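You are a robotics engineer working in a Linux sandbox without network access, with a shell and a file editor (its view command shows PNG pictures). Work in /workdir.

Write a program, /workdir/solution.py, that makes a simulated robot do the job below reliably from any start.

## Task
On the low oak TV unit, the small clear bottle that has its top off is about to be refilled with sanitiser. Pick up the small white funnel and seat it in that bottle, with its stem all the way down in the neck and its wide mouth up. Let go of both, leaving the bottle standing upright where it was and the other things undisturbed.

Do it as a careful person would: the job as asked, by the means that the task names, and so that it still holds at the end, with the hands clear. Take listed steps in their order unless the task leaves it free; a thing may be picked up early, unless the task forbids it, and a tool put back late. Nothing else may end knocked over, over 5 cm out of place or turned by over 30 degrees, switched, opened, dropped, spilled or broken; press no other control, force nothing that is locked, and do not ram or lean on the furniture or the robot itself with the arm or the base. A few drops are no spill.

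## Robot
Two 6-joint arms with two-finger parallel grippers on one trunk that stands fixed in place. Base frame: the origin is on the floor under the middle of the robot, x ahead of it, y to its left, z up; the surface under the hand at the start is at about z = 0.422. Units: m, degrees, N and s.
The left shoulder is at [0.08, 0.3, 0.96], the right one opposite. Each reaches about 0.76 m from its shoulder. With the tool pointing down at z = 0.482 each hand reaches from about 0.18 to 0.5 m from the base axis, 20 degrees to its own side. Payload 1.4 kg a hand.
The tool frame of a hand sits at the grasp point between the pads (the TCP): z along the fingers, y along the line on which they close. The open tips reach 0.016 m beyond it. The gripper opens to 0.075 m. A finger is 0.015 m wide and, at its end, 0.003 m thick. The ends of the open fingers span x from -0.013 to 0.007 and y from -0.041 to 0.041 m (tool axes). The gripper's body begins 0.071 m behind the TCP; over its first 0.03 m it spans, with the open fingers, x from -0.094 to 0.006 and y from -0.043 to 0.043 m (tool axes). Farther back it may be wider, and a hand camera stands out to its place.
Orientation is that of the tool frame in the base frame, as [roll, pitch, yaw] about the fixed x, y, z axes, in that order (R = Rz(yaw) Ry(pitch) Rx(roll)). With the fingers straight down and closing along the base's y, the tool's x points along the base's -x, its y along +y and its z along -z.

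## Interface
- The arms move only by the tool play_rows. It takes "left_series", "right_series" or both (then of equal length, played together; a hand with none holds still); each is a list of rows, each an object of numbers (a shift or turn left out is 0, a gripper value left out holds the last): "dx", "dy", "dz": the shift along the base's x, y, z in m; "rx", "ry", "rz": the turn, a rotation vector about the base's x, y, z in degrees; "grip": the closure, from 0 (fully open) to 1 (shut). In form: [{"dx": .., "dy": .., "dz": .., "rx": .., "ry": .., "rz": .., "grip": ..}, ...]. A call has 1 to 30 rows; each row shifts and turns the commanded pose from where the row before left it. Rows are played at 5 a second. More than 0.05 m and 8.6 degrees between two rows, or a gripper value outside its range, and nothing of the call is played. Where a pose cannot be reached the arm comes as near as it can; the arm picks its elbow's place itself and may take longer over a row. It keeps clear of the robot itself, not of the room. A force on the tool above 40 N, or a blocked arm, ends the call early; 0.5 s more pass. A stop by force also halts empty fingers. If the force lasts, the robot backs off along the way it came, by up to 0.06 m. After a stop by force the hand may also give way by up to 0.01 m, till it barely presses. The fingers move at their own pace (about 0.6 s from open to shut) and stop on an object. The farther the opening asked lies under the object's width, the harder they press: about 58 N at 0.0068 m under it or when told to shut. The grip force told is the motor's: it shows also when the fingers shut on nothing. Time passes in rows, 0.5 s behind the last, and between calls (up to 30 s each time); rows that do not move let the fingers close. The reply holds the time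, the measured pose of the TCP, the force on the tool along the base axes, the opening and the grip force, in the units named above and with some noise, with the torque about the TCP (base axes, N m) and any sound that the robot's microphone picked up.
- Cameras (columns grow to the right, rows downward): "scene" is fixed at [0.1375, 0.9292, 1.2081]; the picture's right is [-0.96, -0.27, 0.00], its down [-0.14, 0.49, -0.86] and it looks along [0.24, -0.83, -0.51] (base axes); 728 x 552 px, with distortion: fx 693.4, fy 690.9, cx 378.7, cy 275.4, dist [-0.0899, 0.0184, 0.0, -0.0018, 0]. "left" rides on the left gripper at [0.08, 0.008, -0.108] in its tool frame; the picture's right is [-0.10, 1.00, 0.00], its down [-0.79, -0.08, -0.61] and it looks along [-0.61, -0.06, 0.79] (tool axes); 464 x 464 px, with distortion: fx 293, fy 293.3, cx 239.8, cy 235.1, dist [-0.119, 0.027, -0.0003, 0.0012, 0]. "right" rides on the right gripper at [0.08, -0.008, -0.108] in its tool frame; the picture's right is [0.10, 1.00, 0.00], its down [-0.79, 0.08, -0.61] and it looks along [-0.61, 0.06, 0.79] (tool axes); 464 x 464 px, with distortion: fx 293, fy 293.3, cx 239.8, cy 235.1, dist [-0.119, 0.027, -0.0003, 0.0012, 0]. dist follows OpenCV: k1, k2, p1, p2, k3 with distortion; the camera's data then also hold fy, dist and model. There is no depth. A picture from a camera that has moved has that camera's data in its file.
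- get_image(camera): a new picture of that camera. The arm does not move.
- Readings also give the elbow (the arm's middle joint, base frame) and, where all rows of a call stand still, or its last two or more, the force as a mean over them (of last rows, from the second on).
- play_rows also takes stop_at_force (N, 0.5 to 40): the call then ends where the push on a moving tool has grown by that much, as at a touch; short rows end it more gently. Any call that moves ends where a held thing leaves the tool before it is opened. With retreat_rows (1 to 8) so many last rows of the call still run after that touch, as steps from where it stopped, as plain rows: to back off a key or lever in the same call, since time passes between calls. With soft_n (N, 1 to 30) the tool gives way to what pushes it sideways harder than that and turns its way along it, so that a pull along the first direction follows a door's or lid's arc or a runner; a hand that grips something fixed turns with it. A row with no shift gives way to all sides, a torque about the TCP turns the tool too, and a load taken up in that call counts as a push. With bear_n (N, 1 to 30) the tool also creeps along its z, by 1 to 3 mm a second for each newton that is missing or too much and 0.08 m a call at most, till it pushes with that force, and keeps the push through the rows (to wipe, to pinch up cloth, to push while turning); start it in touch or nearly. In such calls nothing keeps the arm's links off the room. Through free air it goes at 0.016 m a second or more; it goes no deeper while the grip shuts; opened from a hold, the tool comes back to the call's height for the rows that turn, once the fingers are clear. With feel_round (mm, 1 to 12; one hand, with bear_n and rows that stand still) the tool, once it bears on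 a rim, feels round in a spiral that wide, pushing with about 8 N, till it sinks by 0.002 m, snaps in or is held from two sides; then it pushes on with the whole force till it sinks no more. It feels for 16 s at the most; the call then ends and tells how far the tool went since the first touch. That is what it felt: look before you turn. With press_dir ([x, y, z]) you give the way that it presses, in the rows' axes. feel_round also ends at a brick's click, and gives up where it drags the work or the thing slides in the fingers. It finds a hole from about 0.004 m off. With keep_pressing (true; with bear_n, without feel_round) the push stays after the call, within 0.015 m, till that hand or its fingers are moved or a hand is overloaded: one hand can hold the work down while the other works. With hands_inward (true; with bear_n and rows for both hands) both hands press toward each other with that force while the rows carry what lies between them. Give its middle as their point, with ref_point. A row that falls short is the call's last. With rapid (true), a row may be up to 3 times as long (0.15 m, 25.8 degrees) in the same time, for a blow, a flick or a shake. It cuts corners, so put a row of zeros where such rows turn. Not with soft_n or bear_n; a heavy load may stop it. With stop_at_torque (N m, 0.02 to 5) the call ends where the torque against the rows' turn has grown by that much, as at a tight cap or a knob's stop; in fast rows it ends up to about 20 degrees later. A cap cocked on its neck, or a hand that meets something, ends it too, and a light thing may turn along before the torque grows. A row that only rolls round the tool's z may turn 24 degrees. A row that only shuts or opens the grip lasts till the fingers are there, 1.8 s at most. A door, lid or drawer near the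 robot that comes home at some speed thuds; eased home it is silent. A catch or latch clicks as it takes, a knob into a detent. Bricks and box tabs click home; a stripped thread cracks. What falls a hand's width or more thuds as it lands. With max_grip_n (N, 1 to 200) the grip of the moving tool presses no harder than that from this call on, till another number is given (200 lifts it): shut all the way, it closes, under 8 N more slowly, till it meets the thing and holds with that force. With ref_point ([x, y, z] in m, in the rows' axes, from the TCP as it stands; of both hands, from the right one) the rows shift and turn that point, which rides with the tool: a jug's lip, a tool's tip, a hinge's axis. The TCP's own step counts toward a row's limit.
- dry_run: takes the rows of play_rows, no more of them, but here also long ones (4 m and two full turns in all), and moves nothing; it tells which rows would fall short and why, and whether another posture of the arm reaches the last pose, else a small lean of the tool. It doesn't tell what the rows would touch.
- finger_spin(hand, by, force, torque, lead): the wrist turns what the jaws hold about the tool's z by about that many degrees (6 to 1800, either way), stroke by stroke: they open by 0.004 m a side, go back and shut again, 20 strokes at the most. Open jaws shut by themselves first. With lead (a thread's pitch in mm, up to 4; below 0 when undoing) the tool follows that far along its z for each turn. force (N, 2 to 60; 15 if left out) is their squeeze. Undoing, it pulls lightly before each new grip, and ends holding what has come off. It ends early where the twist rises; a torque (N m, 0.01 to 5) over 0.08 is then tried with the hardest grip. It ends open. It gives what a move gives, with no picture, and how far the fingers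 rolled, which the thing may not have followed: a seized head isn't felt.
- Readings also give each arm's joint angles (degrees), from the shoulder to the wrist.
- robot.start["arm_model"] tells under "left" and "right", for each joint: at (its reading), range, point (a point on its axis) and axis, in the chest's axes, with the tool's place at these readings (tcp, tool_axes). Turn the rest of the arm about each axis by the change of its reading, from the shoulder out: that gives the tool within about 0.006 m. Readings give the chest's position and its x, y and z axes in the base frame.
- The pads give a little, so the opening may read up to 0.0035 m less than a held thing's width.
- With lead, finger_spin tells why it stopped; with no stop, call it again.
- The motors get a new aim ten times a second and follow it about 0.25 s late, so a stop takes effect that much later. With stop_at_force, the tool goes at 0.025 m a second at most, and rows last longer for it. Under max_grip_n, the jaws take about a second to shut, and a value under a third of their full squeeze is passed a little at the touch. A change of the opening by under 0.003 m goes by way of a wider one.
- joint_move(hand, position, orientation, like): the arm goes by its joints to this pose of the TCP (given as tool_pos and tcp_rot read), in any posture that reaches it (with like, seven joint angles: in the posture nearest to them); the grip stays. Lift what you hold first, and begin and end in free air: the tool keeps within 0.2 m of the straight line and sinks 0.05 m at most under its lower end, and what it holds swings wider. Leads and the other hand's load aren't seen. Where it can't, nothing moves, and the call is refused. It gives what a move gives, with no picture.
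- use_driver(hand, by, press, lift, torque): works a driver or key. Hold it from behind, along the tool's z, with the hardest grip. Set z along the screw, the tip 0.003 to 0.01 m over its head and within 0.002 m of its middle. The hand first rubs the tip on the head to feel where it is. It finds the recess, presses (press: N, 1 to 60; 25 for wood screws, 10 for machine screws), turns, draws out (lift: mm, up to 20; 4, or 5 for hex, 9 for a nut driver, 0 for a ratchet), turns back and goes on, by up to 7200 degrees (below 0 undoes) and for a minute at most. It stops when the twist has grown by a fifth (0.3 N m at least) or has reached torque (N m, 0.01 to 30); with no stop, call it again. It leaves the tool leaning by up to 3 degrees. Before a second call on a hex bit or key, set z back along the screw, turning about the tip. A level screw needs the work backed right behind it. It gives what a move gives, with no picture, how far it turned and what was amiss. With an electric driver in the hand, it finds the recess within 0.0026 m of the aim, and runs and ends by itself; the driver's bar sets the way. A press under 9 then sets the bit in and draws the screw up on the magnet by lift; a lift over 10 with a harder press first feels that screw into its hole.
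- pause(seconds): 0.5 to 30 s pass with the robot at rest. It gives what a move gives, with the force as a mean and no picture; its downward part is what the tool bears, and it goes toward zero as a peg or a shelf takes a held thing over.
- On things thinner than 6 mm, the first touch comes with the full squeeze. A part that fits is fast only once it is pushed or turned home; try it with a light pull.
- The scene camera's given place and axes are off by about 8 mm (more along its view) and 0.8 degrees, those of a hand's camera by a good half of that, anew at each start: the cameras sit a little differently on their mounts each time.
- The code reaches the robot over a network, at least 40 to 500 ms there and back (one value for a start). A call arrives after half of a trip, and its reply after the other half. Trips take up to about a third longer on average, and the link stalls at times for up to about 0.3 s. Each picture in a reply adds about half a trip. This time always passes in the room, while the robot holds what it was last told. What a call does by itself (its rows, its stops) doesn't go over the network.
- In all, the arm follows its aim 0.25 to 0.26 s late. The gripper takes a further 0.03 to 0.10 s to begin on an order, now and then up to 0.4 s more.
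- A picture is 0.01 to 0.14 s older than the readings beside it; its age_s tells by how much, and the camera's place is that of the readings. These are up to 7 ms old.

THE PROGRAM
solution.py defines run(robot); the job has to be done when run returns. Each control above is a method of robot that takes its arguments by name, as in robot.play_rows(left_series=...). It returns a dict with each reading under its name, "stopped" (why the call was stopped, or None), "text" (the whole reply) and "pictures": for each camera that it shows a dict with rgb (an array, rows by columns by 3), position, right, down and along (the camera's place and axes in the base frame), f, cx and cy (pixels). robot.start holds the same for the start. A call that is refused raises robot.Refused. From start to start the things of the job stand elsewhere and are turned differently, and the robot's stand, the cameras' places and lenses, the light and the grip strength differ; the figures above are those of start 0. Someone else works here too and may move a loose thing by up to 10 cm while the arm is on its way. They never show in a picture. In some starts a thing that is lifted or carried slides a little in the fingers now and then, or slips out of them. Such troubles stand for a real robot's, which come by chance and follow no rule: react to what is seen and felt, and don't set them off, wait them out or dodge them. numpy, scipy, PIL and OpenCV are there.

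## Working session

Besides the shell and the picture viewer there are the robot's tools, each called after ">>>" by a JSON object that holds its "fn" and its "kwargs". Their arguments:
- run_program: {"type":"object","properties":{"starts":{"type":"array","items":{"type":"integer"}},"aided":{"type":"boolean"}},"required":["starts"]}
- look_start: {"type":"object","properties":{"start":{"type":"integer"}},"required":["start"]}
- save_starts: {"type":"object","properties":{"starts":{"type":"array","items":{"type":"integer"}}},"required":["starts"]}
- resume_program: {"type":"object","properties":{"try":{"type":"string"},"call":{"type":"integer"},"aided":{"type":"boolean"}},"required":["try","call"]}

Start 0 reads:
clock: 0.0
left_tool_pos: [0.4399, 0.2894, 0.7993]
left_tcp_rot: [-179.6, 0.4, 179.6]
left_force: [0.6, -0.4, 0.2]
left_ft_torque: [-0.02, 0.0, 0.01]
left_finger_gap: 0.0749
left_grip_force: 0.1
left_joint angles: [1.3, 42.4, 0.0, 88.6, 48.6, 89.6, 0.9]
left_elbow: [0.2584, 0.2911, 1.1527]
right_tool_pos: [0.3878, -0.0773, 0.7458]
right_tcp_rot: [-179.9, 0.4, -179.7]
right_force: [0.4, 0.4, 0.1]
right_ft_torque: [-0.02, 0.0, 0.0]
right_finger_gap: 0.075
right_grip_force: 0.0
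right_joint angles: [31.0, 50.4, 0.0, 87.6, 41.7, 90.3, 30.8]
right_elbow: [0.2522, -0.1884, 1.1279]
chest position: [0.0001, 0.0001, 0.96]
chest axes: [[1.0, 0.0002, 0.0], [-0.0002, 1.0, 0.0], [0.0, 0.0, 1.0]]
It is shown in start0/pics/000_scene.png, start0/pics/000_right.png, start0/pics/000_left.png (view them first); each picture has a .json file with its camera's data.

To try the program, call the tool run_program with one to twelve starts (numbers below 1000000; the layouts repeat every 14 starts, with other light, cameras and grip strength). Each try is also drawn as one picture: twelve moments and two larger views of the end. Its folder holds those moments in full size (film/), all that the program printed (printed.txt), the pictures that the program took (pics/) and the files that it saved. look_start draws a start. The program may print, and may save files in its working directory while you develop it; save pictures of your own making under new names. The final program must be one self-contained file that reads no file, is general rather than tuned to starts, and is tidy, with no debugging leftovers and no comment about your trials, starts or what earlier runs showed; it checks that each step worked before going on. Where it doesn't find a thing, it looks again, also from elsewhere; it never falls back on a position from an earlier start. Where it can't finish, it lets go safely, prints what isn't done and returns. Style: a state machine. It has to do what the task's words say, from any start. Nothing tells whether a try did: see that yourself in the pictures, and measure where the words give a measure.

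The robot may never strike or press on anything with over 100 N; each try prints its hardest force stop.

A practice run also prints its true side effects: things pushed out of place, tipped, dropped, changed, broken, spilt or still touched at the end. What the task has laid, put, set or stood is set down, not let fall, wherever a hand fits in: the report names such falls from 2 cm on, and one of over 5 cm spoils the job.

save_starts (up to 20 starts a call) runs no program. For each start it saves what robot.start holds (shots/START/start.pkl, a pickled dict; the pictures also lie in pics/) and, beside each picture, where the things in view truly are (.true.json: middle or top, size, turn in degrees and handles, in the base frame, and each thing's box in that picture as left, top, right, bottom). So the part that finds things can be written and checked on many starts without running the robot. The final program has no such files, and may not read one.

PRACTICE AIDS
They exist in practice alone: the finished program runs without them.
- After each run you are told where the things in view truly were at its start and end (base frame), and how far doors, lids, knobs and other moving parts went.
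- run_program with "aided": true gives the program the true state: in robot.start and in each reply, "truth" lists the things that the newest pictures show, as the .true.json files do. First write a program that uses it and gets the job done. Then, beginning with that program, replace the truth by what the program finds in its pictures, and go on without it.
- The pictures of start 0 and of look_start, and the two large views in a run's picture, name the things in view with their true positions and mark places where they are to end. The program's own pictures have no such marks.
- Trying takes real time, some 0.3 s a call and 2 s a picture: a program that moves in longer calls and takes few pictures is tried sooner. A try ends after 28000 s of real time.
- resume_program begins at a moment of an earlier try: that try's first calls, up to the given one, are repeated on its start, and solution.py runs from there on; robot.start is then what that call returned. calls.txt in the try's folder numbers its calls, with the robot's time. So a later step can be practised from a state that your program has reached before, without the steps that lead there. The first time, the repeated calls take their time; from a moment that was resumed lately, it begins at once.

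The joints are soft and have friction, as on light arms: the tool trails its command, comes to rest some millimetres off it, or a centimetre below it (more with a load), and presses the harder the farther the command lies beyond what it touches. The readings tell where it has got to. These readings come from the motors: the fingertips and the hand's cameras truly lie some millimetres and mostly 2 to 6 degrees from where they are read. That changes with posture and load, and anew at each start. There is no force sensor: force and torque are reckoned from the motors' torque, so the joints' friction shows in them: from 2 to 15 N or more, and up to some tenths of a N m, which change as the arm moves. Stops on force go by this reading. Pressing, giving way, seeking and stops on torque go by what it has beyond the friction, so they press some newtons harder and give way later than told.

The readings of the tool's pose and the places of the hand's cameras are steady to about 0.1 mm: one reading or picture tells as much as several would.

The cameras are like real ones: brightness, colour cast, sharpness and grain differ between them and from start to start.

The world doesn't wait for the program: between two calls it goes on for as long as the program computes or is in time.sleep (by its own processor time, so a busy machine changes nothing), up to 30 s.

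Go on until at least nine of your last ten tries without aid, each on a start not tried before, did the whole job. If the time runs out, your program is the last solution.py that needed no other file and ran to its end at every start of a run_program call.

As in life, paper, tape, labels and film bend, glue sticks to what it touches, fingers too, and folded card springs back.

```bash
cd /workdir; ls -laR . | head -50; cat start0/pics/*.json; nproc; python3 -c "import cv2, scipy, numpy; print(cv2.__version__, scipy.__version__, numpy.__version__)"; pip list 2>/dev/null
```

```text
.:
total 16
drwxr-xr-x  4 agent agent 4096 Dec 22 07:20 .
drwxr-xr-x 22 root  root  4096 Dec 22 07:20 ..
drwxr-xr-x  2 agent agent 4096 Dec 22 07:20 pics
drwxr-xr-x  3 agent agent 4096 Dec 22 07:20 start0

./pics:
total 8
drwxr-xr-x 2 agent agent 4096 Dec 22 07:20 .
drwxr-xr-x 4 agent agent 4096 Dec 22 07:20 ..

./start0:
total 12
drwxr-xr-x 3 agent agent 4096 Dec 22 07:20 .
drwxr-xr-x 4 agent agent 4096 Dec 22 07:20 ..
drwxr-xr-x 2 agent agent 4096 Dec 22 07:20 pics

./start0/pics:
total 1080
drwxr-xr-x 2 agent agent   4096 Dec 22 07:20 .
drwxr-xr-x 3 agent agent   4096 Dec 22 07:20 ..
-rw-r--r-- 1 agent agent    275 Jan  1  1970 000_left.json
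-rw-r--r-- 1 agent agent 287025 Jan  1  1970 000_left.png
-rw-r--r-- 1 agent agent    274 Jan  1  1970 000_right.json
-rw-r--r-- 1 agent agent 279078 Jan  1  1970 000_right.png
-rw-r--r-- 1 agent agent    274 Jan  1  1970 000_scene.json
-rw-r--r-- 1 agent agent 511676 Jan  1  1970 000_scene.png
{"position": [0.3595, 0.2989, 0.9065], "right": [0.1055, 0.9944, -0.004], "down": [0.7814, -0.0804, 0.6188], "along": [0.615, -0.0685, -0.7856], "f": 293.0, "cx": 239.8, "cy": 235.1, "fy": 293.3, "dist": [-0.119, 0.027, -0.0003, 0.0012, 0], "model": "radial", "age_s": 0.081}{"position": [0.3072, -0.0854, 0.8517], "right": [-0.1011, 0.9949, -0.001], "down": [0.7815, 0.08, 0.6187], "along": [0.6156, 0.0618, -0.7856], "f": 293.0, "cx": 239.8, "cy": 235.1, "fy": 293.3, "dist": [-0.119, 0.027, -0.0003, 0.0012, 0], "model": "radial", "age_s": 0.103}{"position": [0.1375, 0.9292, 1.2081], "right": [-0.9616, -0.2744, 0.0], "down": [-0.1408, 0.4934, -0.8584], "along": [0.2356, -0.8254, -0.513], "f": 693.4, "cx": 378.7, "cy": 275.4, "fy": 690.9, "dist": [-0.0899, 0.0184, 0.0, -0.0018, 0], "model": "radial", "age_s": 0.106}2
4.12.0 1.16.1 2.3.5
```

View /workdir/start0/pics/000_scene.png

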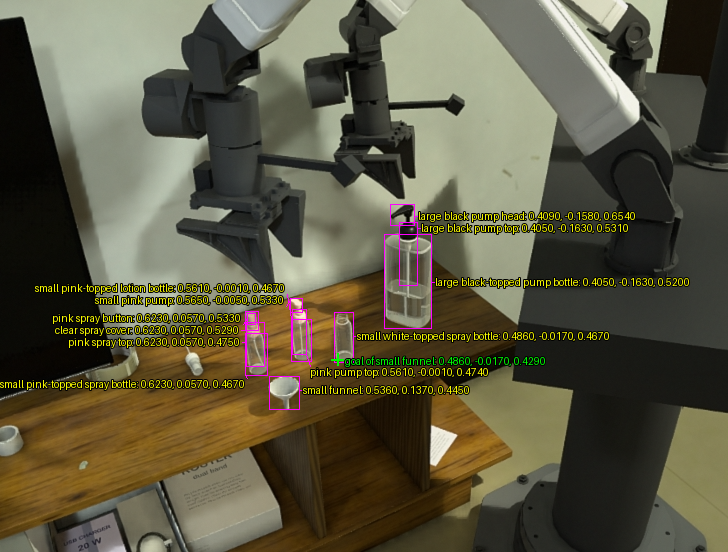

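View /workdir/start0/pics/000_right.png

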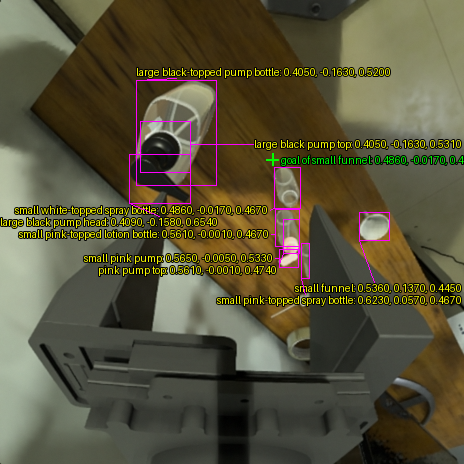

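View /workdir/start0/pics/000_left.png

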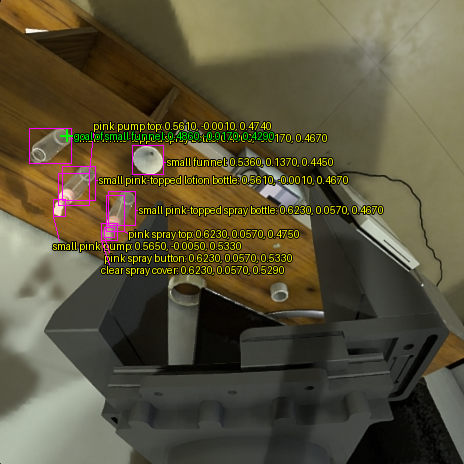

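>>> {"fn": "save_starts", "kwargs": {"starts": [0,1,2,3,4,5,6,7,8,9,10,11,12,13]}}

```text
shots/0: start.pkl, pics/000_scene.true.json, pics/000_right.true.json, pics/000_left.true.json
shots/1: start.pkl, pics/000_scene.true.json, pics/000_right.true.json, pics/000_left.true.json
shots/2: start.pkl, pics/000_scene.true.json, pics/000_right.true.json, pics/000_left.true.json
shots/3: start.pkl, pics/000_scene.true.json, pics/000_right.true.json, pics/000_left.true.json
shots/4: start.pkl, pics/000_scene.true.json, pics/000_right.true.json, pics/000_left.true.json
shots/5: start.pkl, pics/000_scene.true.json, pics/000_right.true.json, pics/000_left.true.json
shots/6: start.pkl, pics/000_scene.true.json, pics/000_right.true.json, pics/000_left.true.json
shots/7: start.pkl, pics/000_scene.true.json, pics/000_right.true.json, pics/000_left.true.json
shots/8: start.pkl, pics/000_scene.true.json, pics/000_right.true.json, pics/000_left.true.json
shots/9: start.pkl, pics/000_scene.true.json, pics/000_right.true.json, pics/000_left.true.json
shots/10: start.pkl, pics/000_scene.true.json, pics/000_right.true.json, pics/000_left.true.json
shots/11: start.pkl, pics/000_scene.true.json, pics/000_right.true.json, pics/000_left.true.json
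shots/12: start.pkl, pics/000_scene.true.json, pics/000_right.true.json, pics/000_left.true.json
shots/13: start.pkl, pics/000_scene.true.json, pics/000_right.true.json, pics/000_left.true.json
```

```bash
cd /workdir; ls -R shots/0; cat shots/0/pics/000_scene.true.json; python3 -c "
import pickle
d=pickle.load(open('shots/0/start.pkl','rb'))
for k,v in d.items():
    if k=='pictures':
        for c,p in v.items(): print(c,{a:(b if a!='rgb' else b.shape) for a,b in p.items()})
    else: print(k,repr(v))
"
```

```text
shots/0:
pics
start.pkl

shots/0/pics:
000_left.json
000_left.png
000_left.true.json
000_right.json
000_right.png
000_right.true.json
000_scene.json
000_scene.png
000_scene.true.json
{"time_s": 0.0, "things": [{"name": "small funnel", "centre": [0.536, 0.137, 0.445], "size": [0.048, 0.046, 0.047], "yaw": -7.0, "tilt": 0, "foot_top_z": [0.422, 0.469], "box": [269, 376, 299, 409]}, {"name": "small white-topped spray bottle", "centre": [0.486, -0.017, 0.467], "size": [0.031, 0.031, 0.091], "yaw": -60.0, "tilt": 0, "foot_top_z": [0.422, 0.513], "box": [334, 312, 353, 362]}, {"name": "large black pump head", "centre": [0.409, -0.158, 0.654], "handles": [[0.405, -0.163, 0.663]], "moves": "slides", "axis": [0.0, 0.0, -1.0], "now": -0.0, "shut_open": [0.0, 0.014], "box": [390, 204, 414, 225]}, {"name": "large black pump top", "centre": [0.405, -0.163, 0.531], "size": [0.033, 0.033, 0.197], "yaw": 165.0, "tilt": 0, "foot_top_z": [0.432, 0.63], "box": [399, 222, 417, 285]}, {"name": "large black-topped pump bottle", "centre": [0.405, -0.163, 0.52], "size": [0.086, 0.054, 0.197], "yaw": 165.0, "tilt": 0, "foot_top_z": [0.422, 0.619], "box": [384, 234, 431, 328]}, {"name": "small pink pump", "centre": [0.565, -0.005, 0.533], "handles": [[0.561, -0.001, 0.537]], "moves":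 "slides", "axis": [0.0, 0.0, -1.0], "now": -0.0, "shut_open": [0.0, 0.006], "box": [290, 298, 302, 312]}, {"name": "pink pump top", "centre": [0.561, -0.001, 0.474], "size": [0.023, 0.023, 0.092], "yaw": -41.0, "tilt": 0, "foot_top_z": [0.428, 0.52], "box": [292, 309, 306, 354]}, {"name": "small pink-topped lotion bottle", "centre": [0.561, -0.001, 0.467], "size": [0.031, 0.031, 0.091], "yaw": -41.0, "tilt": 0, "foot_top_z": [0.422, 0.513], "box": [291, 319, 311, 361]}, {"name": "pink spray button", "centre": [0.623, 0.057, 0.533], "handles": [[0.623, 0.057, 0.54]], "moves": "slides", "axis": [0.0, 0.0, -1.0], "now": -0.0, "shut_open": [0.0, 0.005], "box": [247, 313, 255, 324]}, {"name": "clear spray cover", "centre": [0.623, 0.057, 0.529], "size": [0.019, 0.018, 0.028], "yaw": -35.0, "tilt": 0, "foot_top_z": [0.515, 0.543], "box": [245, 311, 258, 330]}, {"name": "pink spray top", "centre": [0.623, 0.057, 0.475], "size": [0.023, 0.023, 0.094], "yaw": -35.0, "tilt": 0, "foot_top_z": [0.428, 0.522], "box": [246, 322, 264, 366]}, {"name": "small pink-topped spray bottle", "centre": [0.623, 0.057, 0.467], "size": [0.031, 0.031, 0.091], "yaw": -35.0, "tilt": 0, "foot_top_z": [0.422, 0.513], "box": [245, 333, 267, 375]}]}stopped None
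text 'clock: 0.0\nleft_tool_pos: [0.4399, 0.2894, 0.7993]\nleft_tcp_rot: [-179.6, 0.4, 179.6]\nleft_force: [0.6, -0.4, 0.2]\nleft_ft_torque: [-0.02, 0.0, 0.01]\nleft_finger_gap: 0.0749\nleft_grip_force: 0.1\nleft_joint angles: [1.3, 42.4, 0.0, 88.6, 48.6, 89.6, 0.9]\nleft_elbow: [0.2584, 0.2911, 1.1527]\nright_tool_pos: [0.3878, -0.0773, 0.7458]\nright_tcp_rot: [-179.9, 0.4, -179.7]\nright_force: [0.4, 0.4, 0.1]\nright_ft_torque: [-0.02, 0.0, 0.0]\nright_finger_gap: 0.075\nright_grip_force: 0.0\nright_joint angles: [31.0, 50.4, 0.0, 87.6, 41.7, 90.3, 30.8]\nright_elbow: [0.2522, -0.1884, 1.1279]\nchest position: [0.0001, 0.0001, 0.96]\nchest axes: [[1.0, 0.0002, 0.0], [-0.0002, 1.0, 0.0], [0.0, 0.0, 1.0]]'
clock 0.0
left_tool_pos [0.4399, 0.2894, 0.7993]
left_tcp_rot [-179.6, 0.4, 179.6]
left_force [0.6, -0.4, 0.2]
left_ft_torque [-0.02, 0.0, 0.01]
left_finger_gap 0.0749
left_grip_force 0.1
left_joint angles [1.3, 42.4, 0.0, 88.6, 48.6, 89.6, 0.9]
left_elbow [0.2584, 0.2911, 1.1527]
right_tool_pos [0.3878, -0.0773, 0.7458]
right_tcp_rot [-179.9, 0.4, -179.7]
right_force [0.4, 0.4, 0.1]
right_ft_torque [-0.02, 0.0, 0.0]
right_finger_gap 0.075
right_grip_force 0.0
right_joint angles [31.0, 50.4, 0.0, 87.6, 41.7, 90.3, 30.8]
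right_elbow [0.2522, -0.1884, 1.1279]
chest position [0.0001, 0.0001, 0.96]
chest axes [[1.0, 0.0002, 0.0], [-0.0002, 1.0, 0.0], [0.0, 0.0, 1.0]]
scene {'position': array([0.1375, 0.9292, 1.2081]), 'right': array([-0.9616, -0.2744,  0.    ]), 'down': array([-0.1408,  0.4934, -0.8584]), 'along': array([ 0.2356, -0.8254, -0.513 ]), 'f': 693.4, 'cx': 378.7, 'cy': 275.4, 'fy': 690.9, 'dist': array([-0.0899,  0.0184,  0.    , -0.0018,  0.    ]), 'model': 'radial', 'age_s': 0.106, 'rgb': (552, 728, 3)}
right {'position': array([ 0.3072, -0.0854,  0.8517]), 'right': array([-0.1011,  0.9949, -0.001 ]), 'down': array([0.7815, 0.08  , 0.6187]), 'along': array([ 0.6156,  0.0618, -0.7856]), 'f': 293.0, 'cx': 239.8, 'cy': 235.1, 'fy': 293.3, 'dist': array([-0.119 ,  0.027 , -0.0003,  0.0012,  0.    ]), 'model': 'radial', 'age_s': 0.103, 'rgb': (464, 464, 3)}
left {'position': array([0.3595, 0.2989, 0.9065]), 'right': array([ 0.1055,  0.9944, -0.004 ]), 'down': array([ 0.7814, -0.0804,  0.6188]), 'along': array([ 0.615 , -0.0685, -0.7856]), 'f': 293.0, 'cx': 239.8, 'cy': 235.1, 'fy': 293.3, 'dist': array([-0.119 ,  0.027 , -0.0003,  0.0012,  0.    ]), 'model': 'radial', 'age_s': 0.081, 'rgb': (464, 464, 3)}
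arm_model {'left': {'at': [1.33, 42.36, 0.0, 88.56, 48.64, 89.65, 0.9], 'range': [[-148.0, 173.0], [-88.0, 118.0], [0.0, 0.0], [2.0, 175.0], [-88.0, 88.0], [2.0, 178.0], [-118.0, 118.0]], 'point': [[0.06, 0.3, -0.0409], [0.08, 0.2995, 0.0], [0.08, 0.2995, 0.0], [0.2578, 0.2954, 0.1951], [0.4822, 0.2902, 0.0799], [0.5223, 0.2893, 0.0062], [0.483, 0.29, -0.0294]], 'axis': [[0.0, 0.0, -1.0], [0.0232, 0.9997, 0.0], [0.0, 0.0, 0.0], [0.0232, 0.9997, 0.0], [0.0232, 0.9997, 0.0], [0.9997, -0.0232, 0.0076], [-0.0075, 0.0063, 1.0]], 'slides': [False, False, False, False, False, False, False], 'tcp': [0.44, 0.2895, -0.1607], 'tool_axes': [[-0.9999, 0.0074, -0.0075], [0.0075, 1.0, -0.0062], [0.0075, -0.0063, -1.0]]}, 'right': {'at': [31.04, 50.41, 0.0, 87.58, 41.67, 90.28, 30.8], 'range': [[-148.0, 173.0], [-88.0, 118.0], [0.0, 0.0], [2.0, 175.0], [-88.0, 88.0], [2.0, 178.0], [-118.0, 118.0]], 'point': [[0.06, -0.3, -0.0409], [0.0771, -0.2897, 0.0], [0.0771, -0.2897, 0.0], [0.2514, -0.1847, 0.1682], [0.4301, -0.0772, 0.0263], [0.4643, -0.0566, -0.0474], [0.4308, -0.077, -0.083]], 'axis': [[0.0, 0.0, 1.0], [-0.5157, 0.8568, 0.0], [0.0, 0.0, 0.0], [-0.5157, 0.8568, 0.0], [-0.5157, 0.8568, 0.0], [-0.8568, -0.5157, -0.0059], [0.0075, -0.0011, -1.0]], 'slides': [False, False, False, False, False, False, False], 'tcp': [0.3877, -0.0774, -0.2143], 'tool_axes': [[-1.0, -0.0043, -0.0075], [-0.0043, 1.0, -0.0011], [0.0075, -0.0011, -1.0]]}}
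```

```bash
cd /workdir; cat > /tmp/l.py <<'E'
import pickle,json,numpy as np,cv2
ims=[]
for s in range(14):
    d=pickle.load(open(f'shots/{s}/start.pkl','rb'))
    print('---',s,d['left_tool_pos'],d['left_tcp_rot'],d['right_tool_pos'],d['right_tcp_rot'],d['pictures']['scene']['position'],d['pictures']['scene']['along'], d['chest position'])
    seen={}
    for c in('scene','left','right'):
        for t in json.load(open(f'shots/{s}/pics/000_{c}.true.json'))['things']:
            seen.setdefault(t['name'],[t,[]])[1].append(c[0])
    for n,(t,c) in seen.items():
        if 'size' in t and ('bottle' in n or 'funnel' in n or t['centre'][2]<0.45): print('   ',n,t['centre'],t['size'],t['yaw'],t['tilt'],t['foot_top_z'],''.join(c))
    ims.append(d['pictures']['scene']['rgb'])
    print([p['rgb'].shape for p in d['pictures'].values()])
for k in range(0,14,4):
    a=[cv2.resize(i,(728,552)) for i in ims[k:k+4]]
    while len(a)<4:a.append(a[0]*0)
    cv2.imwrite(f'/tmp/m{k}.png',np.vstack([np.hstack(a[:2]),np.hstack(a[2:])])[:,:,::-1])
E
python3 /tmp/l.py
```

```text
--- 0 [0.4399, 0.2894, 0.7993] [-179.6, 0.4, 179.6] [0.3878, -0.0773, 0.7458] [-179.9, 0.4, -179.7] [0.1375 0.9292 1.2081] [ 0.2356 -0.8254 -0.513 ] [0.0001, 0.0001, 0.96]
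    small funnel [0.536, 0.137, 0.445] [0.048, 0.046, 0.047] -7.0 0 [0.422, 0.469] slr
    small white-topped spray bottle [0.486, -0.017, 0.467] [0.031, 0.031, 0.091] -60.0 0 [0.422, 0.513] slr
    large black-topped pump bottle [0.405, -0.163, 0.52] [0.086, 0.054, 0.197] 165.0 0 [0.422, 0.619] slr
    small pink-topped lotion bottle [0.561, -0.001, 0.467] [0.031, 0.031, 0.091] -41.0 0 [0.422, 0.513] slr
    small pink-topped spray bottle [0.623, 0.057, 0.467] [0.031, 0.031, 0.091] -35.0 0 [0.422, 0.513] slr
[(552, 728, 3), (464, 464, 3), (464, 464, 3)]
--- 1 [0.4301, 0.1481, 0.8075] [-179.6, 0.0, 180.0] [0.3884, -0.2056, 0.7269] [-179.8, 0.6, -179.9] [0.4846 0.6771 1.4367] [-0.1461 -0.643  -0.7518] [-0.0001, -0.0001, 0.96]
    small funnel [0.474, 0.052, 0.445] [0.048, 0.046, 0.047] 33.0 0 [0.422, 0.469] slr
    small white-topped spray bottle [0.354, -0.067, 0.467] [0.031, 0.031, 0.091] 18.0 0 [0.422, 0.513] slr
    large black-topped pump bottle [0.405, -0.163, 0.52] [0.086, 0.054, 0.197] 165.0 0 [0.422, 0.619] slr
    small pink-topped lotion bottle [0.561, -0.001, 0.467] [0.031, 0.031, 0.091] -41.0 0 [0.422, 0.513] slr
    small pink-topped spray bottle [0.623, 0.057, 0.467] [0.031, 0.031, 0.091] -35.0 0 [0.422, 0.513] slr
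[(552, 728, 3), (464, 464, 3), (464, 464, 3)]
--- 2 [0.4495, 0.2454, 0.7405] [-179.6, -0.5, -180.0] [0.3642, -0.1544, 0.7724] [-179.9, 0.4, -179.8] [0.0869 0.5051 0.9857] [ 0.5457 -0.7029 -0.4562] [-0.0001, 0.0001, 0.96]
    small funnel [0.53, 0.112, 0.445] [0.048, 0.046, 0.047] 147.0 0 [0.422, 0.469] slr
    small white-topped spray bottle [0.621, -0.085, 0.467] [0.031, 0.031, 0.091] 98.0 0 [0.422, 0.513] slr
    large black-topped pump bottle [0.405, -0.163, 0.52] [0.086, 0.054, 0.197] 165.0 0 [0.422, 0.619] slr
    small pink-topped spray bottle [0.623, 0.057, 0.467] [0.031, 0.031, 0.091] -35.0 0 [0.422, 0.513] slr
    small pink-topped lotion bottle [0.561, -0.001, 0.467] [0.031, 0.031, 0.091] -41.0 0 [0.422, 0.513] slr
[(552, 728, 3), (464, 464, 3), (464, 464, 3)]
--- 3 [0.3695, 0.1377, 0.7512] [-179.4, 0.1, 179.9] [0.3735, -0.1283, 0.8095] [-179.9, 0.3, -179.8] [0.415  0.5817 1.0136] [-0.1065 -0.8211 -0.5607] [-0.0001, 0.0001, 0.9598]
    small funnel [0.511, -0.025, 0.445] [0.048, 0.046, 0.047] -47.0 0 [0.422, 0.469] slr
    small white-topped spray bottle [0.435, 0.063, 0.467] [0.031, 0.031, 0.091] -90.0 0 [0.422, 0.513] slr
    large black-topped pump bottle [0.405, -0.163, 0.52] [0.086, 0.054, 0.197] 165.0 0 [0.422, 0.619] slr
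    small pink-topped lotion bottle [0.561, -0.001, 0.467] [0.031, 0.031, 0.091] -41.0 0 [0.422, 0.513] slr
    small pink-topped spray bottle [0.623, 0.057, 0.467] [0.031, 0.031, 0.091] -35.0 0 [0.422, 0.513] slr
[(552, 728, 3), (464, 464, 3), (464, 464, 3)]
--- 4 [0.3482, 0.2337, 0.8146] [-179.5, 0.5, -180.0] [0.3862, -0.0836, 0.8182] [-179.9, 0.3, -179.7] [0.5822 0.5921 1.1455] [-0.1775 -0.6994 -0.6924] [0.0001, 0.0, 0.96]
    small funnel [0.589, 0.19, 0.445] [0.048, 0.046, 0.047] -132.0 0 [0.422, 0.469] slr
    small white-topped spray bottle [0.453, -0.035, 0.467] [0.031, 0.031, 0.091] -133.0 0 [0.422, 0.513] slr
    large black-topped pump bottle [0.405, -0.163, 0.52] [0.086, 0.054, 0.197] 165.0 0 [0.422, 0.619] slr
    small pink-topped lotion bottle [0.561, -0.001, 0.467] [0.031, 0.031, 0.091] -41.0 0 [0.422, 0.513] slr
[(552, 728, 3), (464, 464, 3), (464, 464, 3)]
--- 5 [0.3699, 0.1364, 0.7779] [-179.3, 0.2, 179.7] [0.3877, -0.242, 0.7433] [-179.8, 0.5, -180.0] [0.8626 0.2404 1.0751] [-0.6823 -0.382  -0.6234] [0.0001, 0.0, 0.96]
    small funnel [0.444, 0.035, 0.445] [0.048, 0.046, 0.047] 91.0 0 [0.422, 0.469] slr
    small white-topped spray bottle [0.541, -0.094, 0.467] [0.031, 0.031, 0.091] 49.0 0 [0.422, 0.513] slr
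    large black-topped pump bottle [0.37, -0.199, 0.52] [0.086, 0.054, 0.197] 165.0 0 [0.422, 0.619] slr
    small pink-topped lotion bottle [0.525, -0.037, 0.467] [0.031, 0.031, 0.091] -41.0 0 [0.422, 0.513] slr
    small pink-topped spray bottle [0.587, 0.022, 0.467] [0.031, 0.031, 0.091] -35.0 0 [0.422, 0.513] slr
[(552, 728, 3), (464, 464, 3), (464, 464, 3)]
--- 6 [0.3572, 0.1696, 0.8057] [179.8, 0.2, -180.0] [0.4214, -0.1848, 0.7844] [179.5, 0.2, 180.0] [0.767  0.2357 1.1329] [-0.6241 -0.3266 -0.7098] [-0.0, -0.0, 0.96]
    small funnel [0.473, 0.064, 0.445] [0.048, 0.046, 0.047] 59.0 0 [0.422, 0.469] slr
    small white-topped spray bottle [0.414, -0.107, 0.467] [0.031, 0.031, 0.091] -81.0 0 [0.422, 0.513] slr
    large black-topped pump bottle [0.37, -0.199, 0.52] [0.086, 0.054, 0.197] 165.0 0 [0.422, 0.619] slr
    small pink-topped lotion bottle [0.525, -0.037, 0.467] [0.031, 0.031, 0.091] -41.0 0 [0.422, 0.513] slr
    small pink-topped spray bottle [0.587, 0.022, 0.467] [0.031, 0.031, 0.091] -35.0 0 [0.422, 0.513] slr
[(552, 728, 3), (464, 464, 3), (464, 464, 3)]
--- 7 [0.4426, 0.2884, 0.8296] [-179.6, 0.3, 179.9] [0.3903, -0.0573, 0.783] [-179.8, 0.3, -179.7] [0.2486 0.5668 1.1555] [ 0.2389 -0.6991 -0.6739] [-0.0001, 0.0, 0.9601]
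    small funnel [0.602, 0.188, 0.445] [0.048, 0.046, 0.047] -130.0 0 [0.422, 0.469] slr
    small white-topped spray bottle [0.499, 0.015, 0.467] [0.031, 0.031, 0.091] -10.0 0 [0.422, 0.513] slr
    large black-topped pump bottle [0.405, -0.163, 0.52] [0.086, 0.054, 0.197] 165.0 0 [0.422, 0.619] slr
    small pink-topped lotion bottle [0.561, -0.001, 0.467] [0.031, 0.031, 0.091] -41.0 0 [0.422, 0.513] slr
    small pink-topped spray bottle [0.623, 0.057, 0.467] [0.031, 0.031, 0.091] -35.0 0 [0.422, 0.513] slr
[(552, 728, 3), (464, 464, 3), (464, 464, 3)]
--- 8 [0.389, 0.0723, 0.7556] [-179.6, 0.5, 179.8] [0.3452, -0.1963, 0.7688] [-179.9, 0.7, -179.9] [ 0.0861 -0.5419  1.081 ] [ 0.4904  0.6738 -0.5527] [-0.0001, -0.0001, 0.96]
    small funnel [0.423, -0.023, 0.445] [0.048, 0.046, 0.047] -144.0 0 [0.422, 0.469] slr
    small white-topped spray bottle [0.557, -0.091, 0.467] [0.031, 0.031, 0.091] -59.0 0 [0.422, 0.513] slr
    large black-topped pump bottle [0.37, -0.199, 0.52] [0.086, 0.054, 0.197] 165.0 0 [0.422, 0.619] slr
    small pink-topped lotion bottle [0.525, -0.037, 0.467] [0.031, 0.031, 0.091] -41.0 0 [0.422, 0.513] slr
    small pink-topped spray bottle [0.587, 0.022, 0.467] [0.031, 0.031, 0.091] -35.0 0 [0.422, 0.513] slr
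[(552, 728, 3), (464, 464, 3), (464, 464, 3)]
--- 9 [0.3928, 0.3282, 0.8196] [179.6, 0.1, 179.5] [0.3308, -0.0406, 0.8008] [179.5, 0.1, -179.8] [0.0236 0.6342 0.9799] [ 0.5163 -0.7487 -0.4158] [-0.0, -0.0, 0.96]
    small funnel [0.56, 0.16, 0.445] [0.048, 0.046, 0.047] -67.0 0 [0.422, 0.469] slr
    small white-topped spray bottle [0.477, 0.087, 0.467] [0.031, 0.031, 0.091] 123.0 0 [0.422, 0.513] slr
    large black-topped pump bottle [0.441, -0.128, 0.52] [0.086, 0.054, 0.197] 165.0 0 [0.422, 0.619] slr
    small pink-topped lotion bottle [0.596, 0.034, 0.467] [0.031, 0.031, 0.091] -41.0 0 [0.422, 0.513] slr
[(552, 728, 3), (464, 464, 3), (464, 464, 3)]
--- 10 [0.4447, 0.1649, 0.7443] [179.8, 0.4, -180.0] [0.442, -0.2128, 0.7969] [179.5, 0.1, 180.0] [0.3429 0.4782 1.1404] [ 0.0377 -0.7324 -0.6799] [-0.0001, 0.0001, 0.96]
    small funnel [0.545, 0.07, 0.445] [0.048, 0.046, 0.047] 173.0 0 [0.422, 0.469] slr
    small white-topped spray bottle [0.452, -0.163, 0.467] [0.031, 0.031, 0.091] 140.0 0 [0.422, 0.513] slr
    large black-topped pump bottle [0.405, -0.234, 0.52] [0.086, 0.054, 0.197] 165.0 0 [0.422, 0.619] slr
    small pink-topped spray bottle [0.623, -0.014, 0.467] [0.031, 0.031, 0.091] -35.0 0 [0.422, 0.513] slr
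    small pink-topped lotion bottle [0.561, -0.072, 0.467] [0.031, 0.031, 0.091] -41.0 0 [0.422, 0.513] slr
[(552, 728, 3), (464, 464, 3), (464, 464, 3)]
--- 11 [0.3794, 0.1081, 0.7635] [-179.4, 0.2, 179.8] [0.4221, -0.2245, 0.8301] [-179.4, -0.4, -179.9] [0.6092 0.335  1.2532] [-0.2404 -0.4964 -0.8341] [-0.0, 0.0001, 0.96]
    small funnel [0.426, 0.028, 0.445] [0.048, 0.046, 0.047] -70.0 0 [0.422, 0.469] slr
    small white-topped spray bottle [0.626, -0.129, 0.467] [0.031, 0.031, 0.091] -176.0 0 [0.422, 0.513] slr
    large black-topped pump bottle [0.405, -0.163, 0.52] [0.086, 0.054, 0.197] 165.0 0 [0.422, 0.619] slr
    small pink-topped lotion bottle [0.561, -0.001, 0.467] [0.031, 0.031, 0.091] -41.0 0 [0.422, 0.513] slr
    small pink-topped spray bottle [0.623, 0.057, 0.467] [0.031, 0.031, 0.091] -35.0 0 [0.422, 0.513] slr
[(552, 728, 3), (464, 464, 3), (464, 464, 3)]
--- 12 [0.3995, 0.2025, 0.7516] [-179.8, 0.3, 180.0] [0.3565, -0.1723, 0.7874] [-179.8, 0.3, -179.9] [0.1824 0.4847 1.1706] [ 0.2098 -0.7005 -0.6821] [0.0, -0.0, 0.9599]
    small funnel [0.412, 0.025, 0.445] [0.048, 0.046, 0.047] 106.0 0 [0.422, 0.469] slr
    small white-topped spray bottle [0.33, -0.032, 0.467] [0.031, 0.031, 0.091] -47.0 0 [0.422, 0.513] slr
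    large black-topped pump bottle [0.37, -0.199, 0.52] [0.086, 0.054, 0.197] 165.0 0 [0.422, 0.619] slr
    small pink-topped spray bottle [0.587, 0.022, 0.467] [0.031, 0.031, 0.091] -35.0 0 [0.422, 0.513] slr
    small pink-topped lotion bottle [0.525, -0.037, 0.467] [0.031, 0.031, 0.091] -41.0 0 [0.422, 0.513] slr
[(552, 728, 3), (464, 464, 3), (464, 464, 3)]
--- 13 [0.3834, 0.097, 0.8147] [-179.3, 0.5, 179.8] [0.3916, -0.1558, 0.7904] [-179.8, 0.6, -179.8] [0.8096 0.4777 0.9856] [-0.4805 -0.7266 -0.4911] [0.0001, 0.0, 0.9601]
    small funnel [0.504, 0.022, 0.445] [0.048, 0.046, 0.047] 142.0 0 [0.422, 0.469] slr
    small white-topped spray bottle [0.639, -0.097, 0.467] [0.031, 0.031, 0.091] -24.0 0 [0.422, 0.513] slr
    large black-topped pump bottle [0.441, -0.199, 0.52] [0.086, 0.054, 0.197] 165.0 0 [0.422, 0.619] slr
    small pink-topped lotion bottle [0.596, -0.037, 0.467] [0.031, 0.031, 0.091] -41.0 0 [0.422, 0.513] slr
[(552, 728, 3), (464, 464, 3), (464, 464, 3)]
```

View /tmp/m0.png

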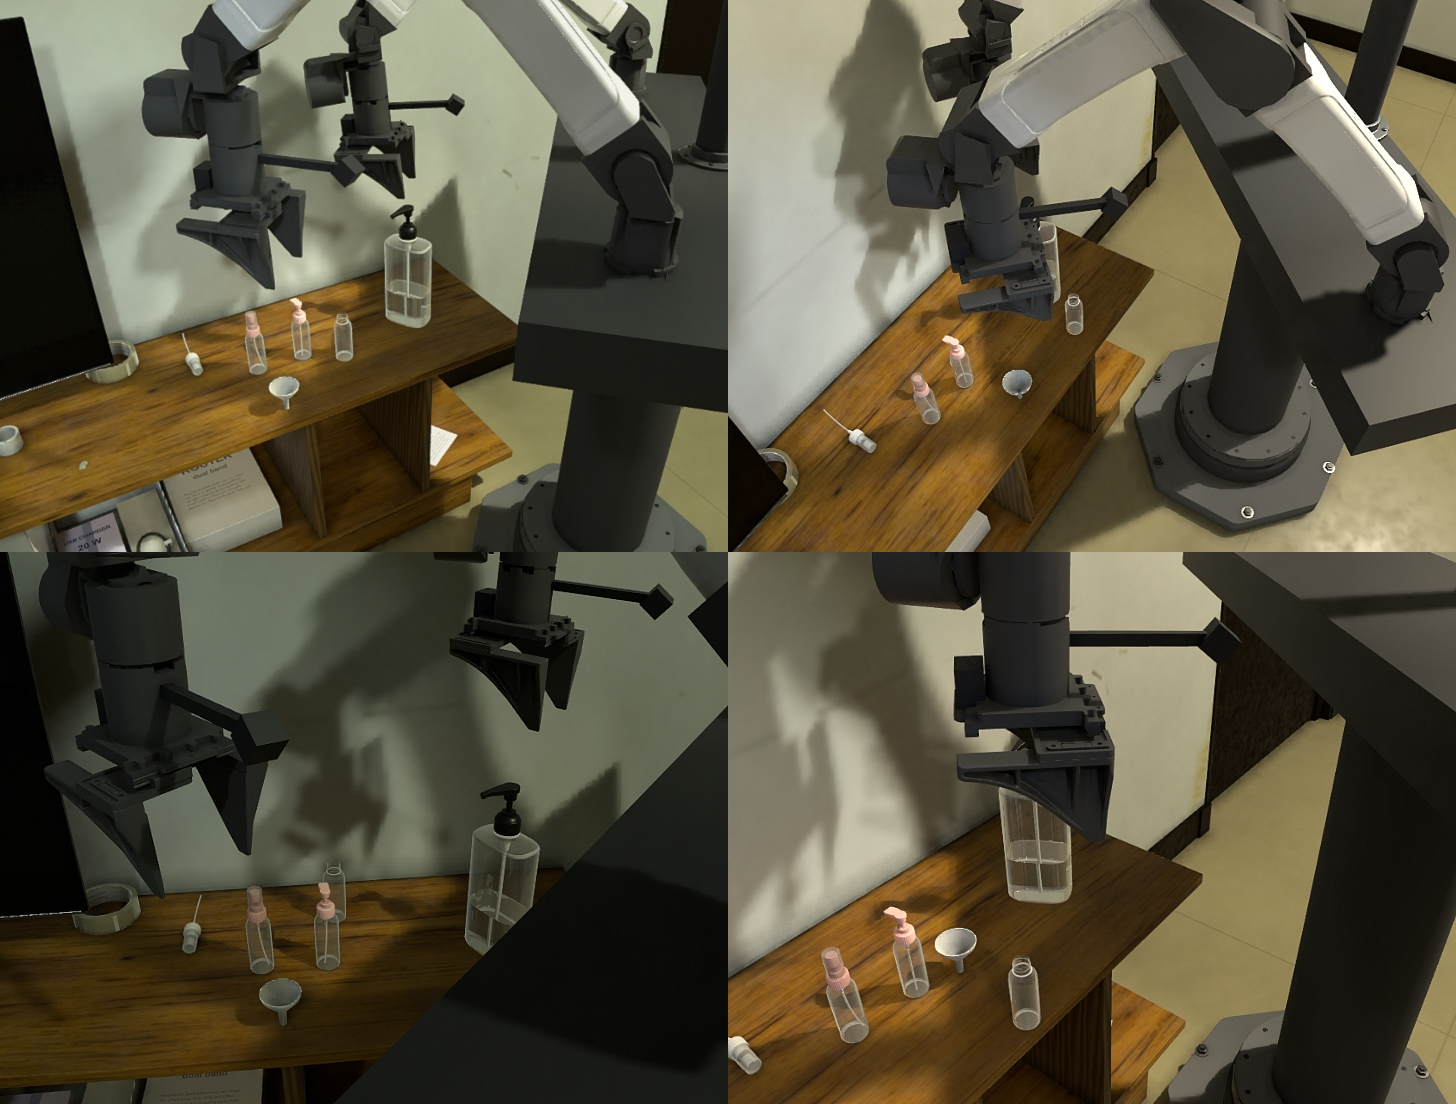

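View /tmp/m4.png

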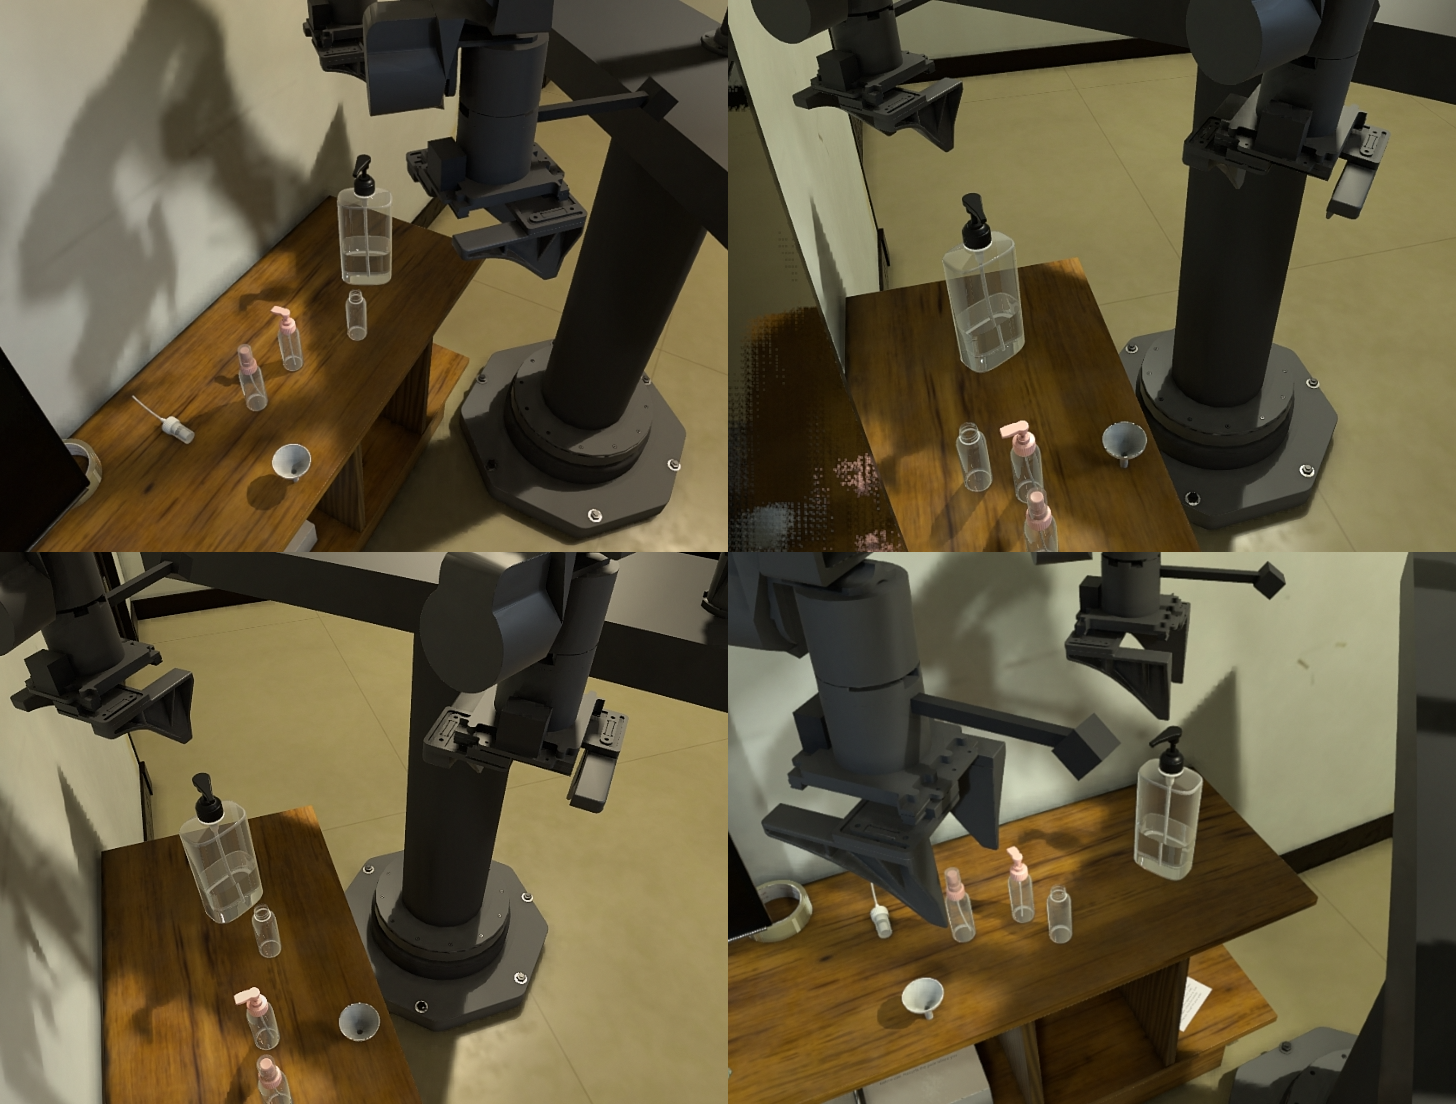

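View /tmp/m8.png

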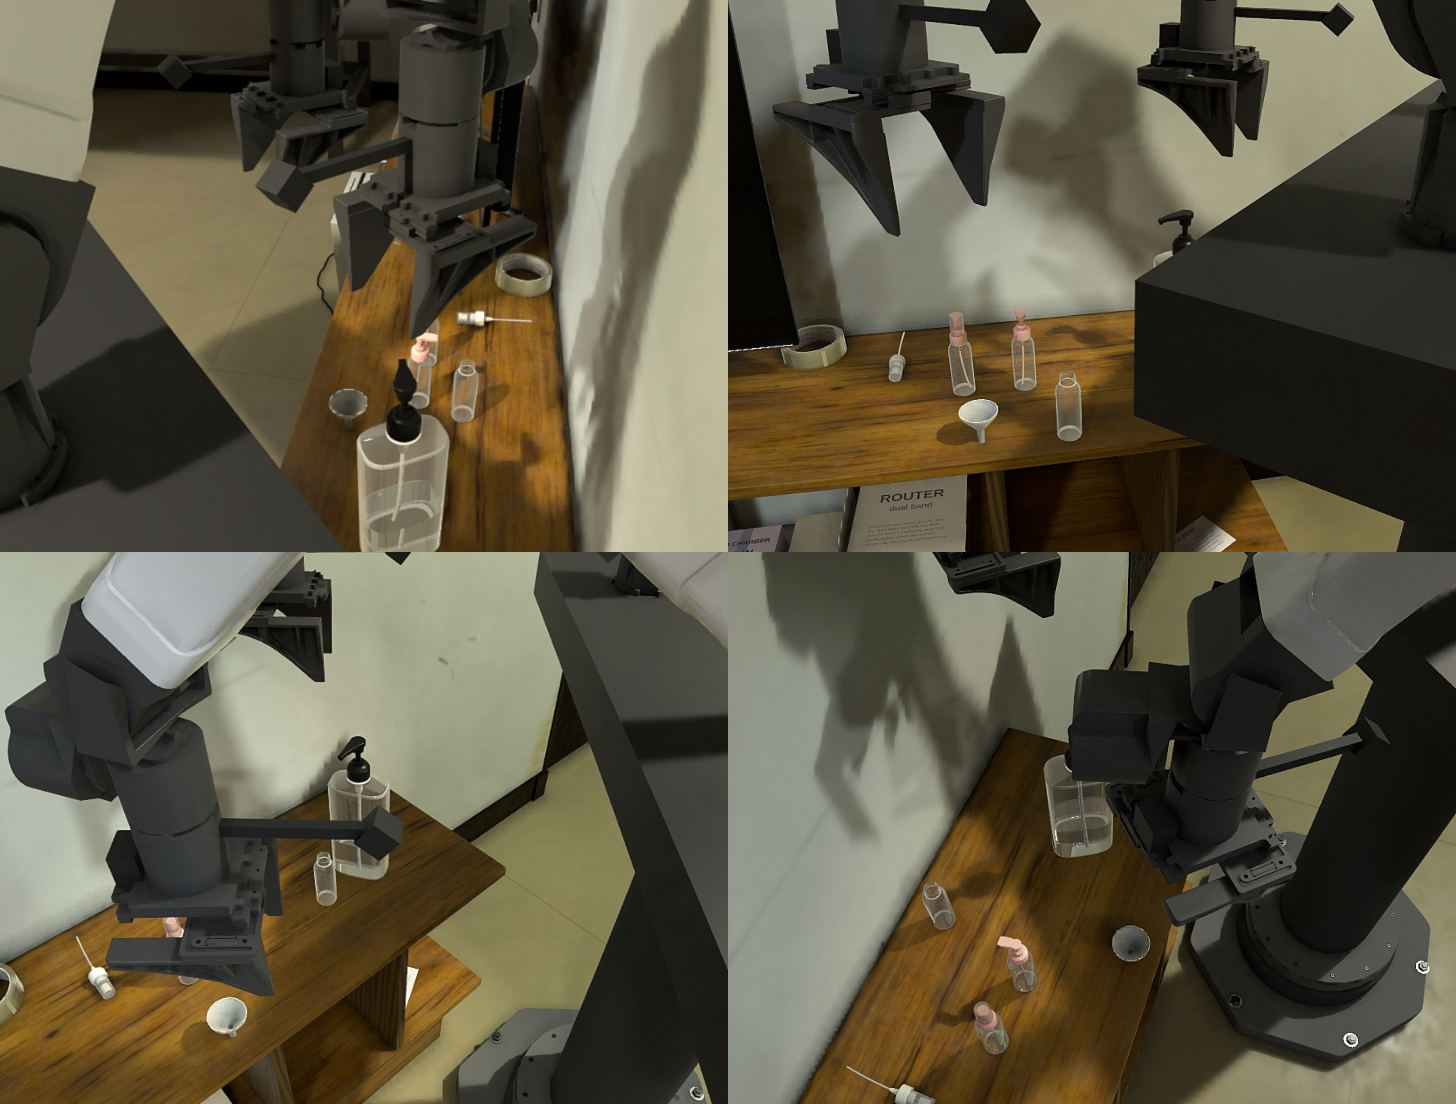

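```bash
cd /workdir; cat > /tmp/l.py <<'E'
import pickle,json,numpy as np,cv2
for nm,fn in (('small funnel','f'),('small white-topped spray bottle','b')):
  rows=[]
  for c in('scene','left','right'):
    row=[]
    for s in range(14):
        d=pickle.load(open(f'shots/{s}/start.pkl','rb'))
        im=d['pictures'][c]['rgb']
        t=[t for t in json.load(open(f'shots/{s}/pics/000_{c}.true.json'))['things'] if t['name']==nm]
        if not t: row.append(np.zeros((210,210,3),np.uint8));continue
        b=t[0]['box'];cx,cy=(b[0]+b[2])/2,(b[1]+b[3])/2
        h=max(b[2]-b[0],b[3]-b[1])*0.75
        M=np.array([[105/h,0,105-cx*105/h],[0,105/h,105-cy*105/h]])
        row.append(cv2.warpAffine(im,M,(210,210),flags=cv2.INTER_CUBIC))
    rows+= [np.hstack(row[:7]),np.hstack(row[7:])]
  cv2.imwrite(f'/tmp/z{fn}.png',np.vstack(rows)[:,:,::-1])
E
python3 /tmp/l.py
```

```text
Traceback (most recent call last):
  File "/tmp/l.py", line 11, in <module>
    b=t[0]['box'];cx,cy=(b[0]+b[2])/2,(b[1]+b[3])/2
      ~~~~^^^^^^^
KeyError: 'box'
```

View /tmp/zf.png

```text
The path /tmp/zf.png does not exist. Please provide a valid path.
```

View /tmp/zb.png

```text
The path /tmp/zb.png does not exist. Please provide a valid path.
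```

```bash
cd /workdir; sed -i "s/if t\['name'\]==nm\]/if t['name']==nm and 'box' in t]/" /tmp/l.py; python3 /tmp/l.py; cat shots/4/pics/000_left.true.json
```

```text
{"time_s": 0.0, "things": [{"name": "small funnel", "centre": [0.589, 0.19, 0.445], "size": [0.048, 0.046, 0.047], "yaw": -132.0, "tilt": 0, "foot_top_z": [0.422, 0.469], "box": [208, 221, 233, 246]}, {"name": "small white-topped spray bottle", "centre": [0.453, -0.035, 0.467], "size": [0.031, 0.031, 0.091], "yaw": -133.0, "tilt": 0, "foot_top_z": [0.422, 0.513], "box": [72, 160, 105, 194]}, {"name": "large black pump head", "centre": [0.409, -0.158, 0.654], "handles": [[0.405, -0.163, 0.663]], "moves": "slides", "axis": [0.0, 0.0, -1.0], "now": -0.0, "shut_open": [0.0, 0.014]}, {"name": "large black pump top", "centre": [0.405, -0.163, 0.531], "size": [0.033, 0.033, 0.197], "yaw": 165.0, "tilt": 0, "foot_top_z": [0.432, 0.63]}, {"name": "large black-topped pump bottle", "centre": [0.405, -0.163, 0.52], "size": [0.086, 0.054, 0.197], "yaw": 165.0, "tilt": 0, "foot_top_z": [0.422, 0.619], "box": [-11, 126, 44, 209]}, {"name": "small pink pump", "centre": [0.565, -0.005, 0.533], "handles": [[0.561, -0.001, 0.537]], "moves": "slides", "axis": [0.0, 0.0, -1.0], "now": -0.0, "shut_open": [0.0, 0.006], "box": [103, 243, 114, 257]}, {"name": "pink pump top", "centre": [0.561, -0.001, 0.474], "size": [0.023, 0.023, 0.092], "yaw": -41.0, "tilt": 0, "foot_top_z": [0.428, 0.52], "box": [108, 215, 132, 246]}, {"name": "pink spray button", "centre": [0.623, 0.057, 0.533], "handles": [[0.623, 0.057, 0.54]], "moves": "slides", "axis": [0.0, 0.0, -1.0], "now": -0.0, "shut_open": [0.0, 0.005]}, {"name": "clear spray cover", "centre": [0.623, 0.057, 0.529], "size": [0.019, 0.018, 0.028], "yaw": -35.0, "tilt": 0, "foot_top_z":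 [0.515, 0.543]}, {"name": "small pink-topped lotion bottle", "centre": [0.561, -0.001, 0.467], "size": [0.031, 0.031, 0.091], "yaw": -41.0, "tilt": 0, "foot_top_z": [0.422, 0.513], "box": [110, 209, 137, 241]}, {"name": "pink spray top", "centre": [0.623, 0.057, 0.475], "size": [0.023, 0.023, 0.094], "yaw": -35.0, "tilt": 0, "foot_top_z": [0.428, 0.522]}]}
```

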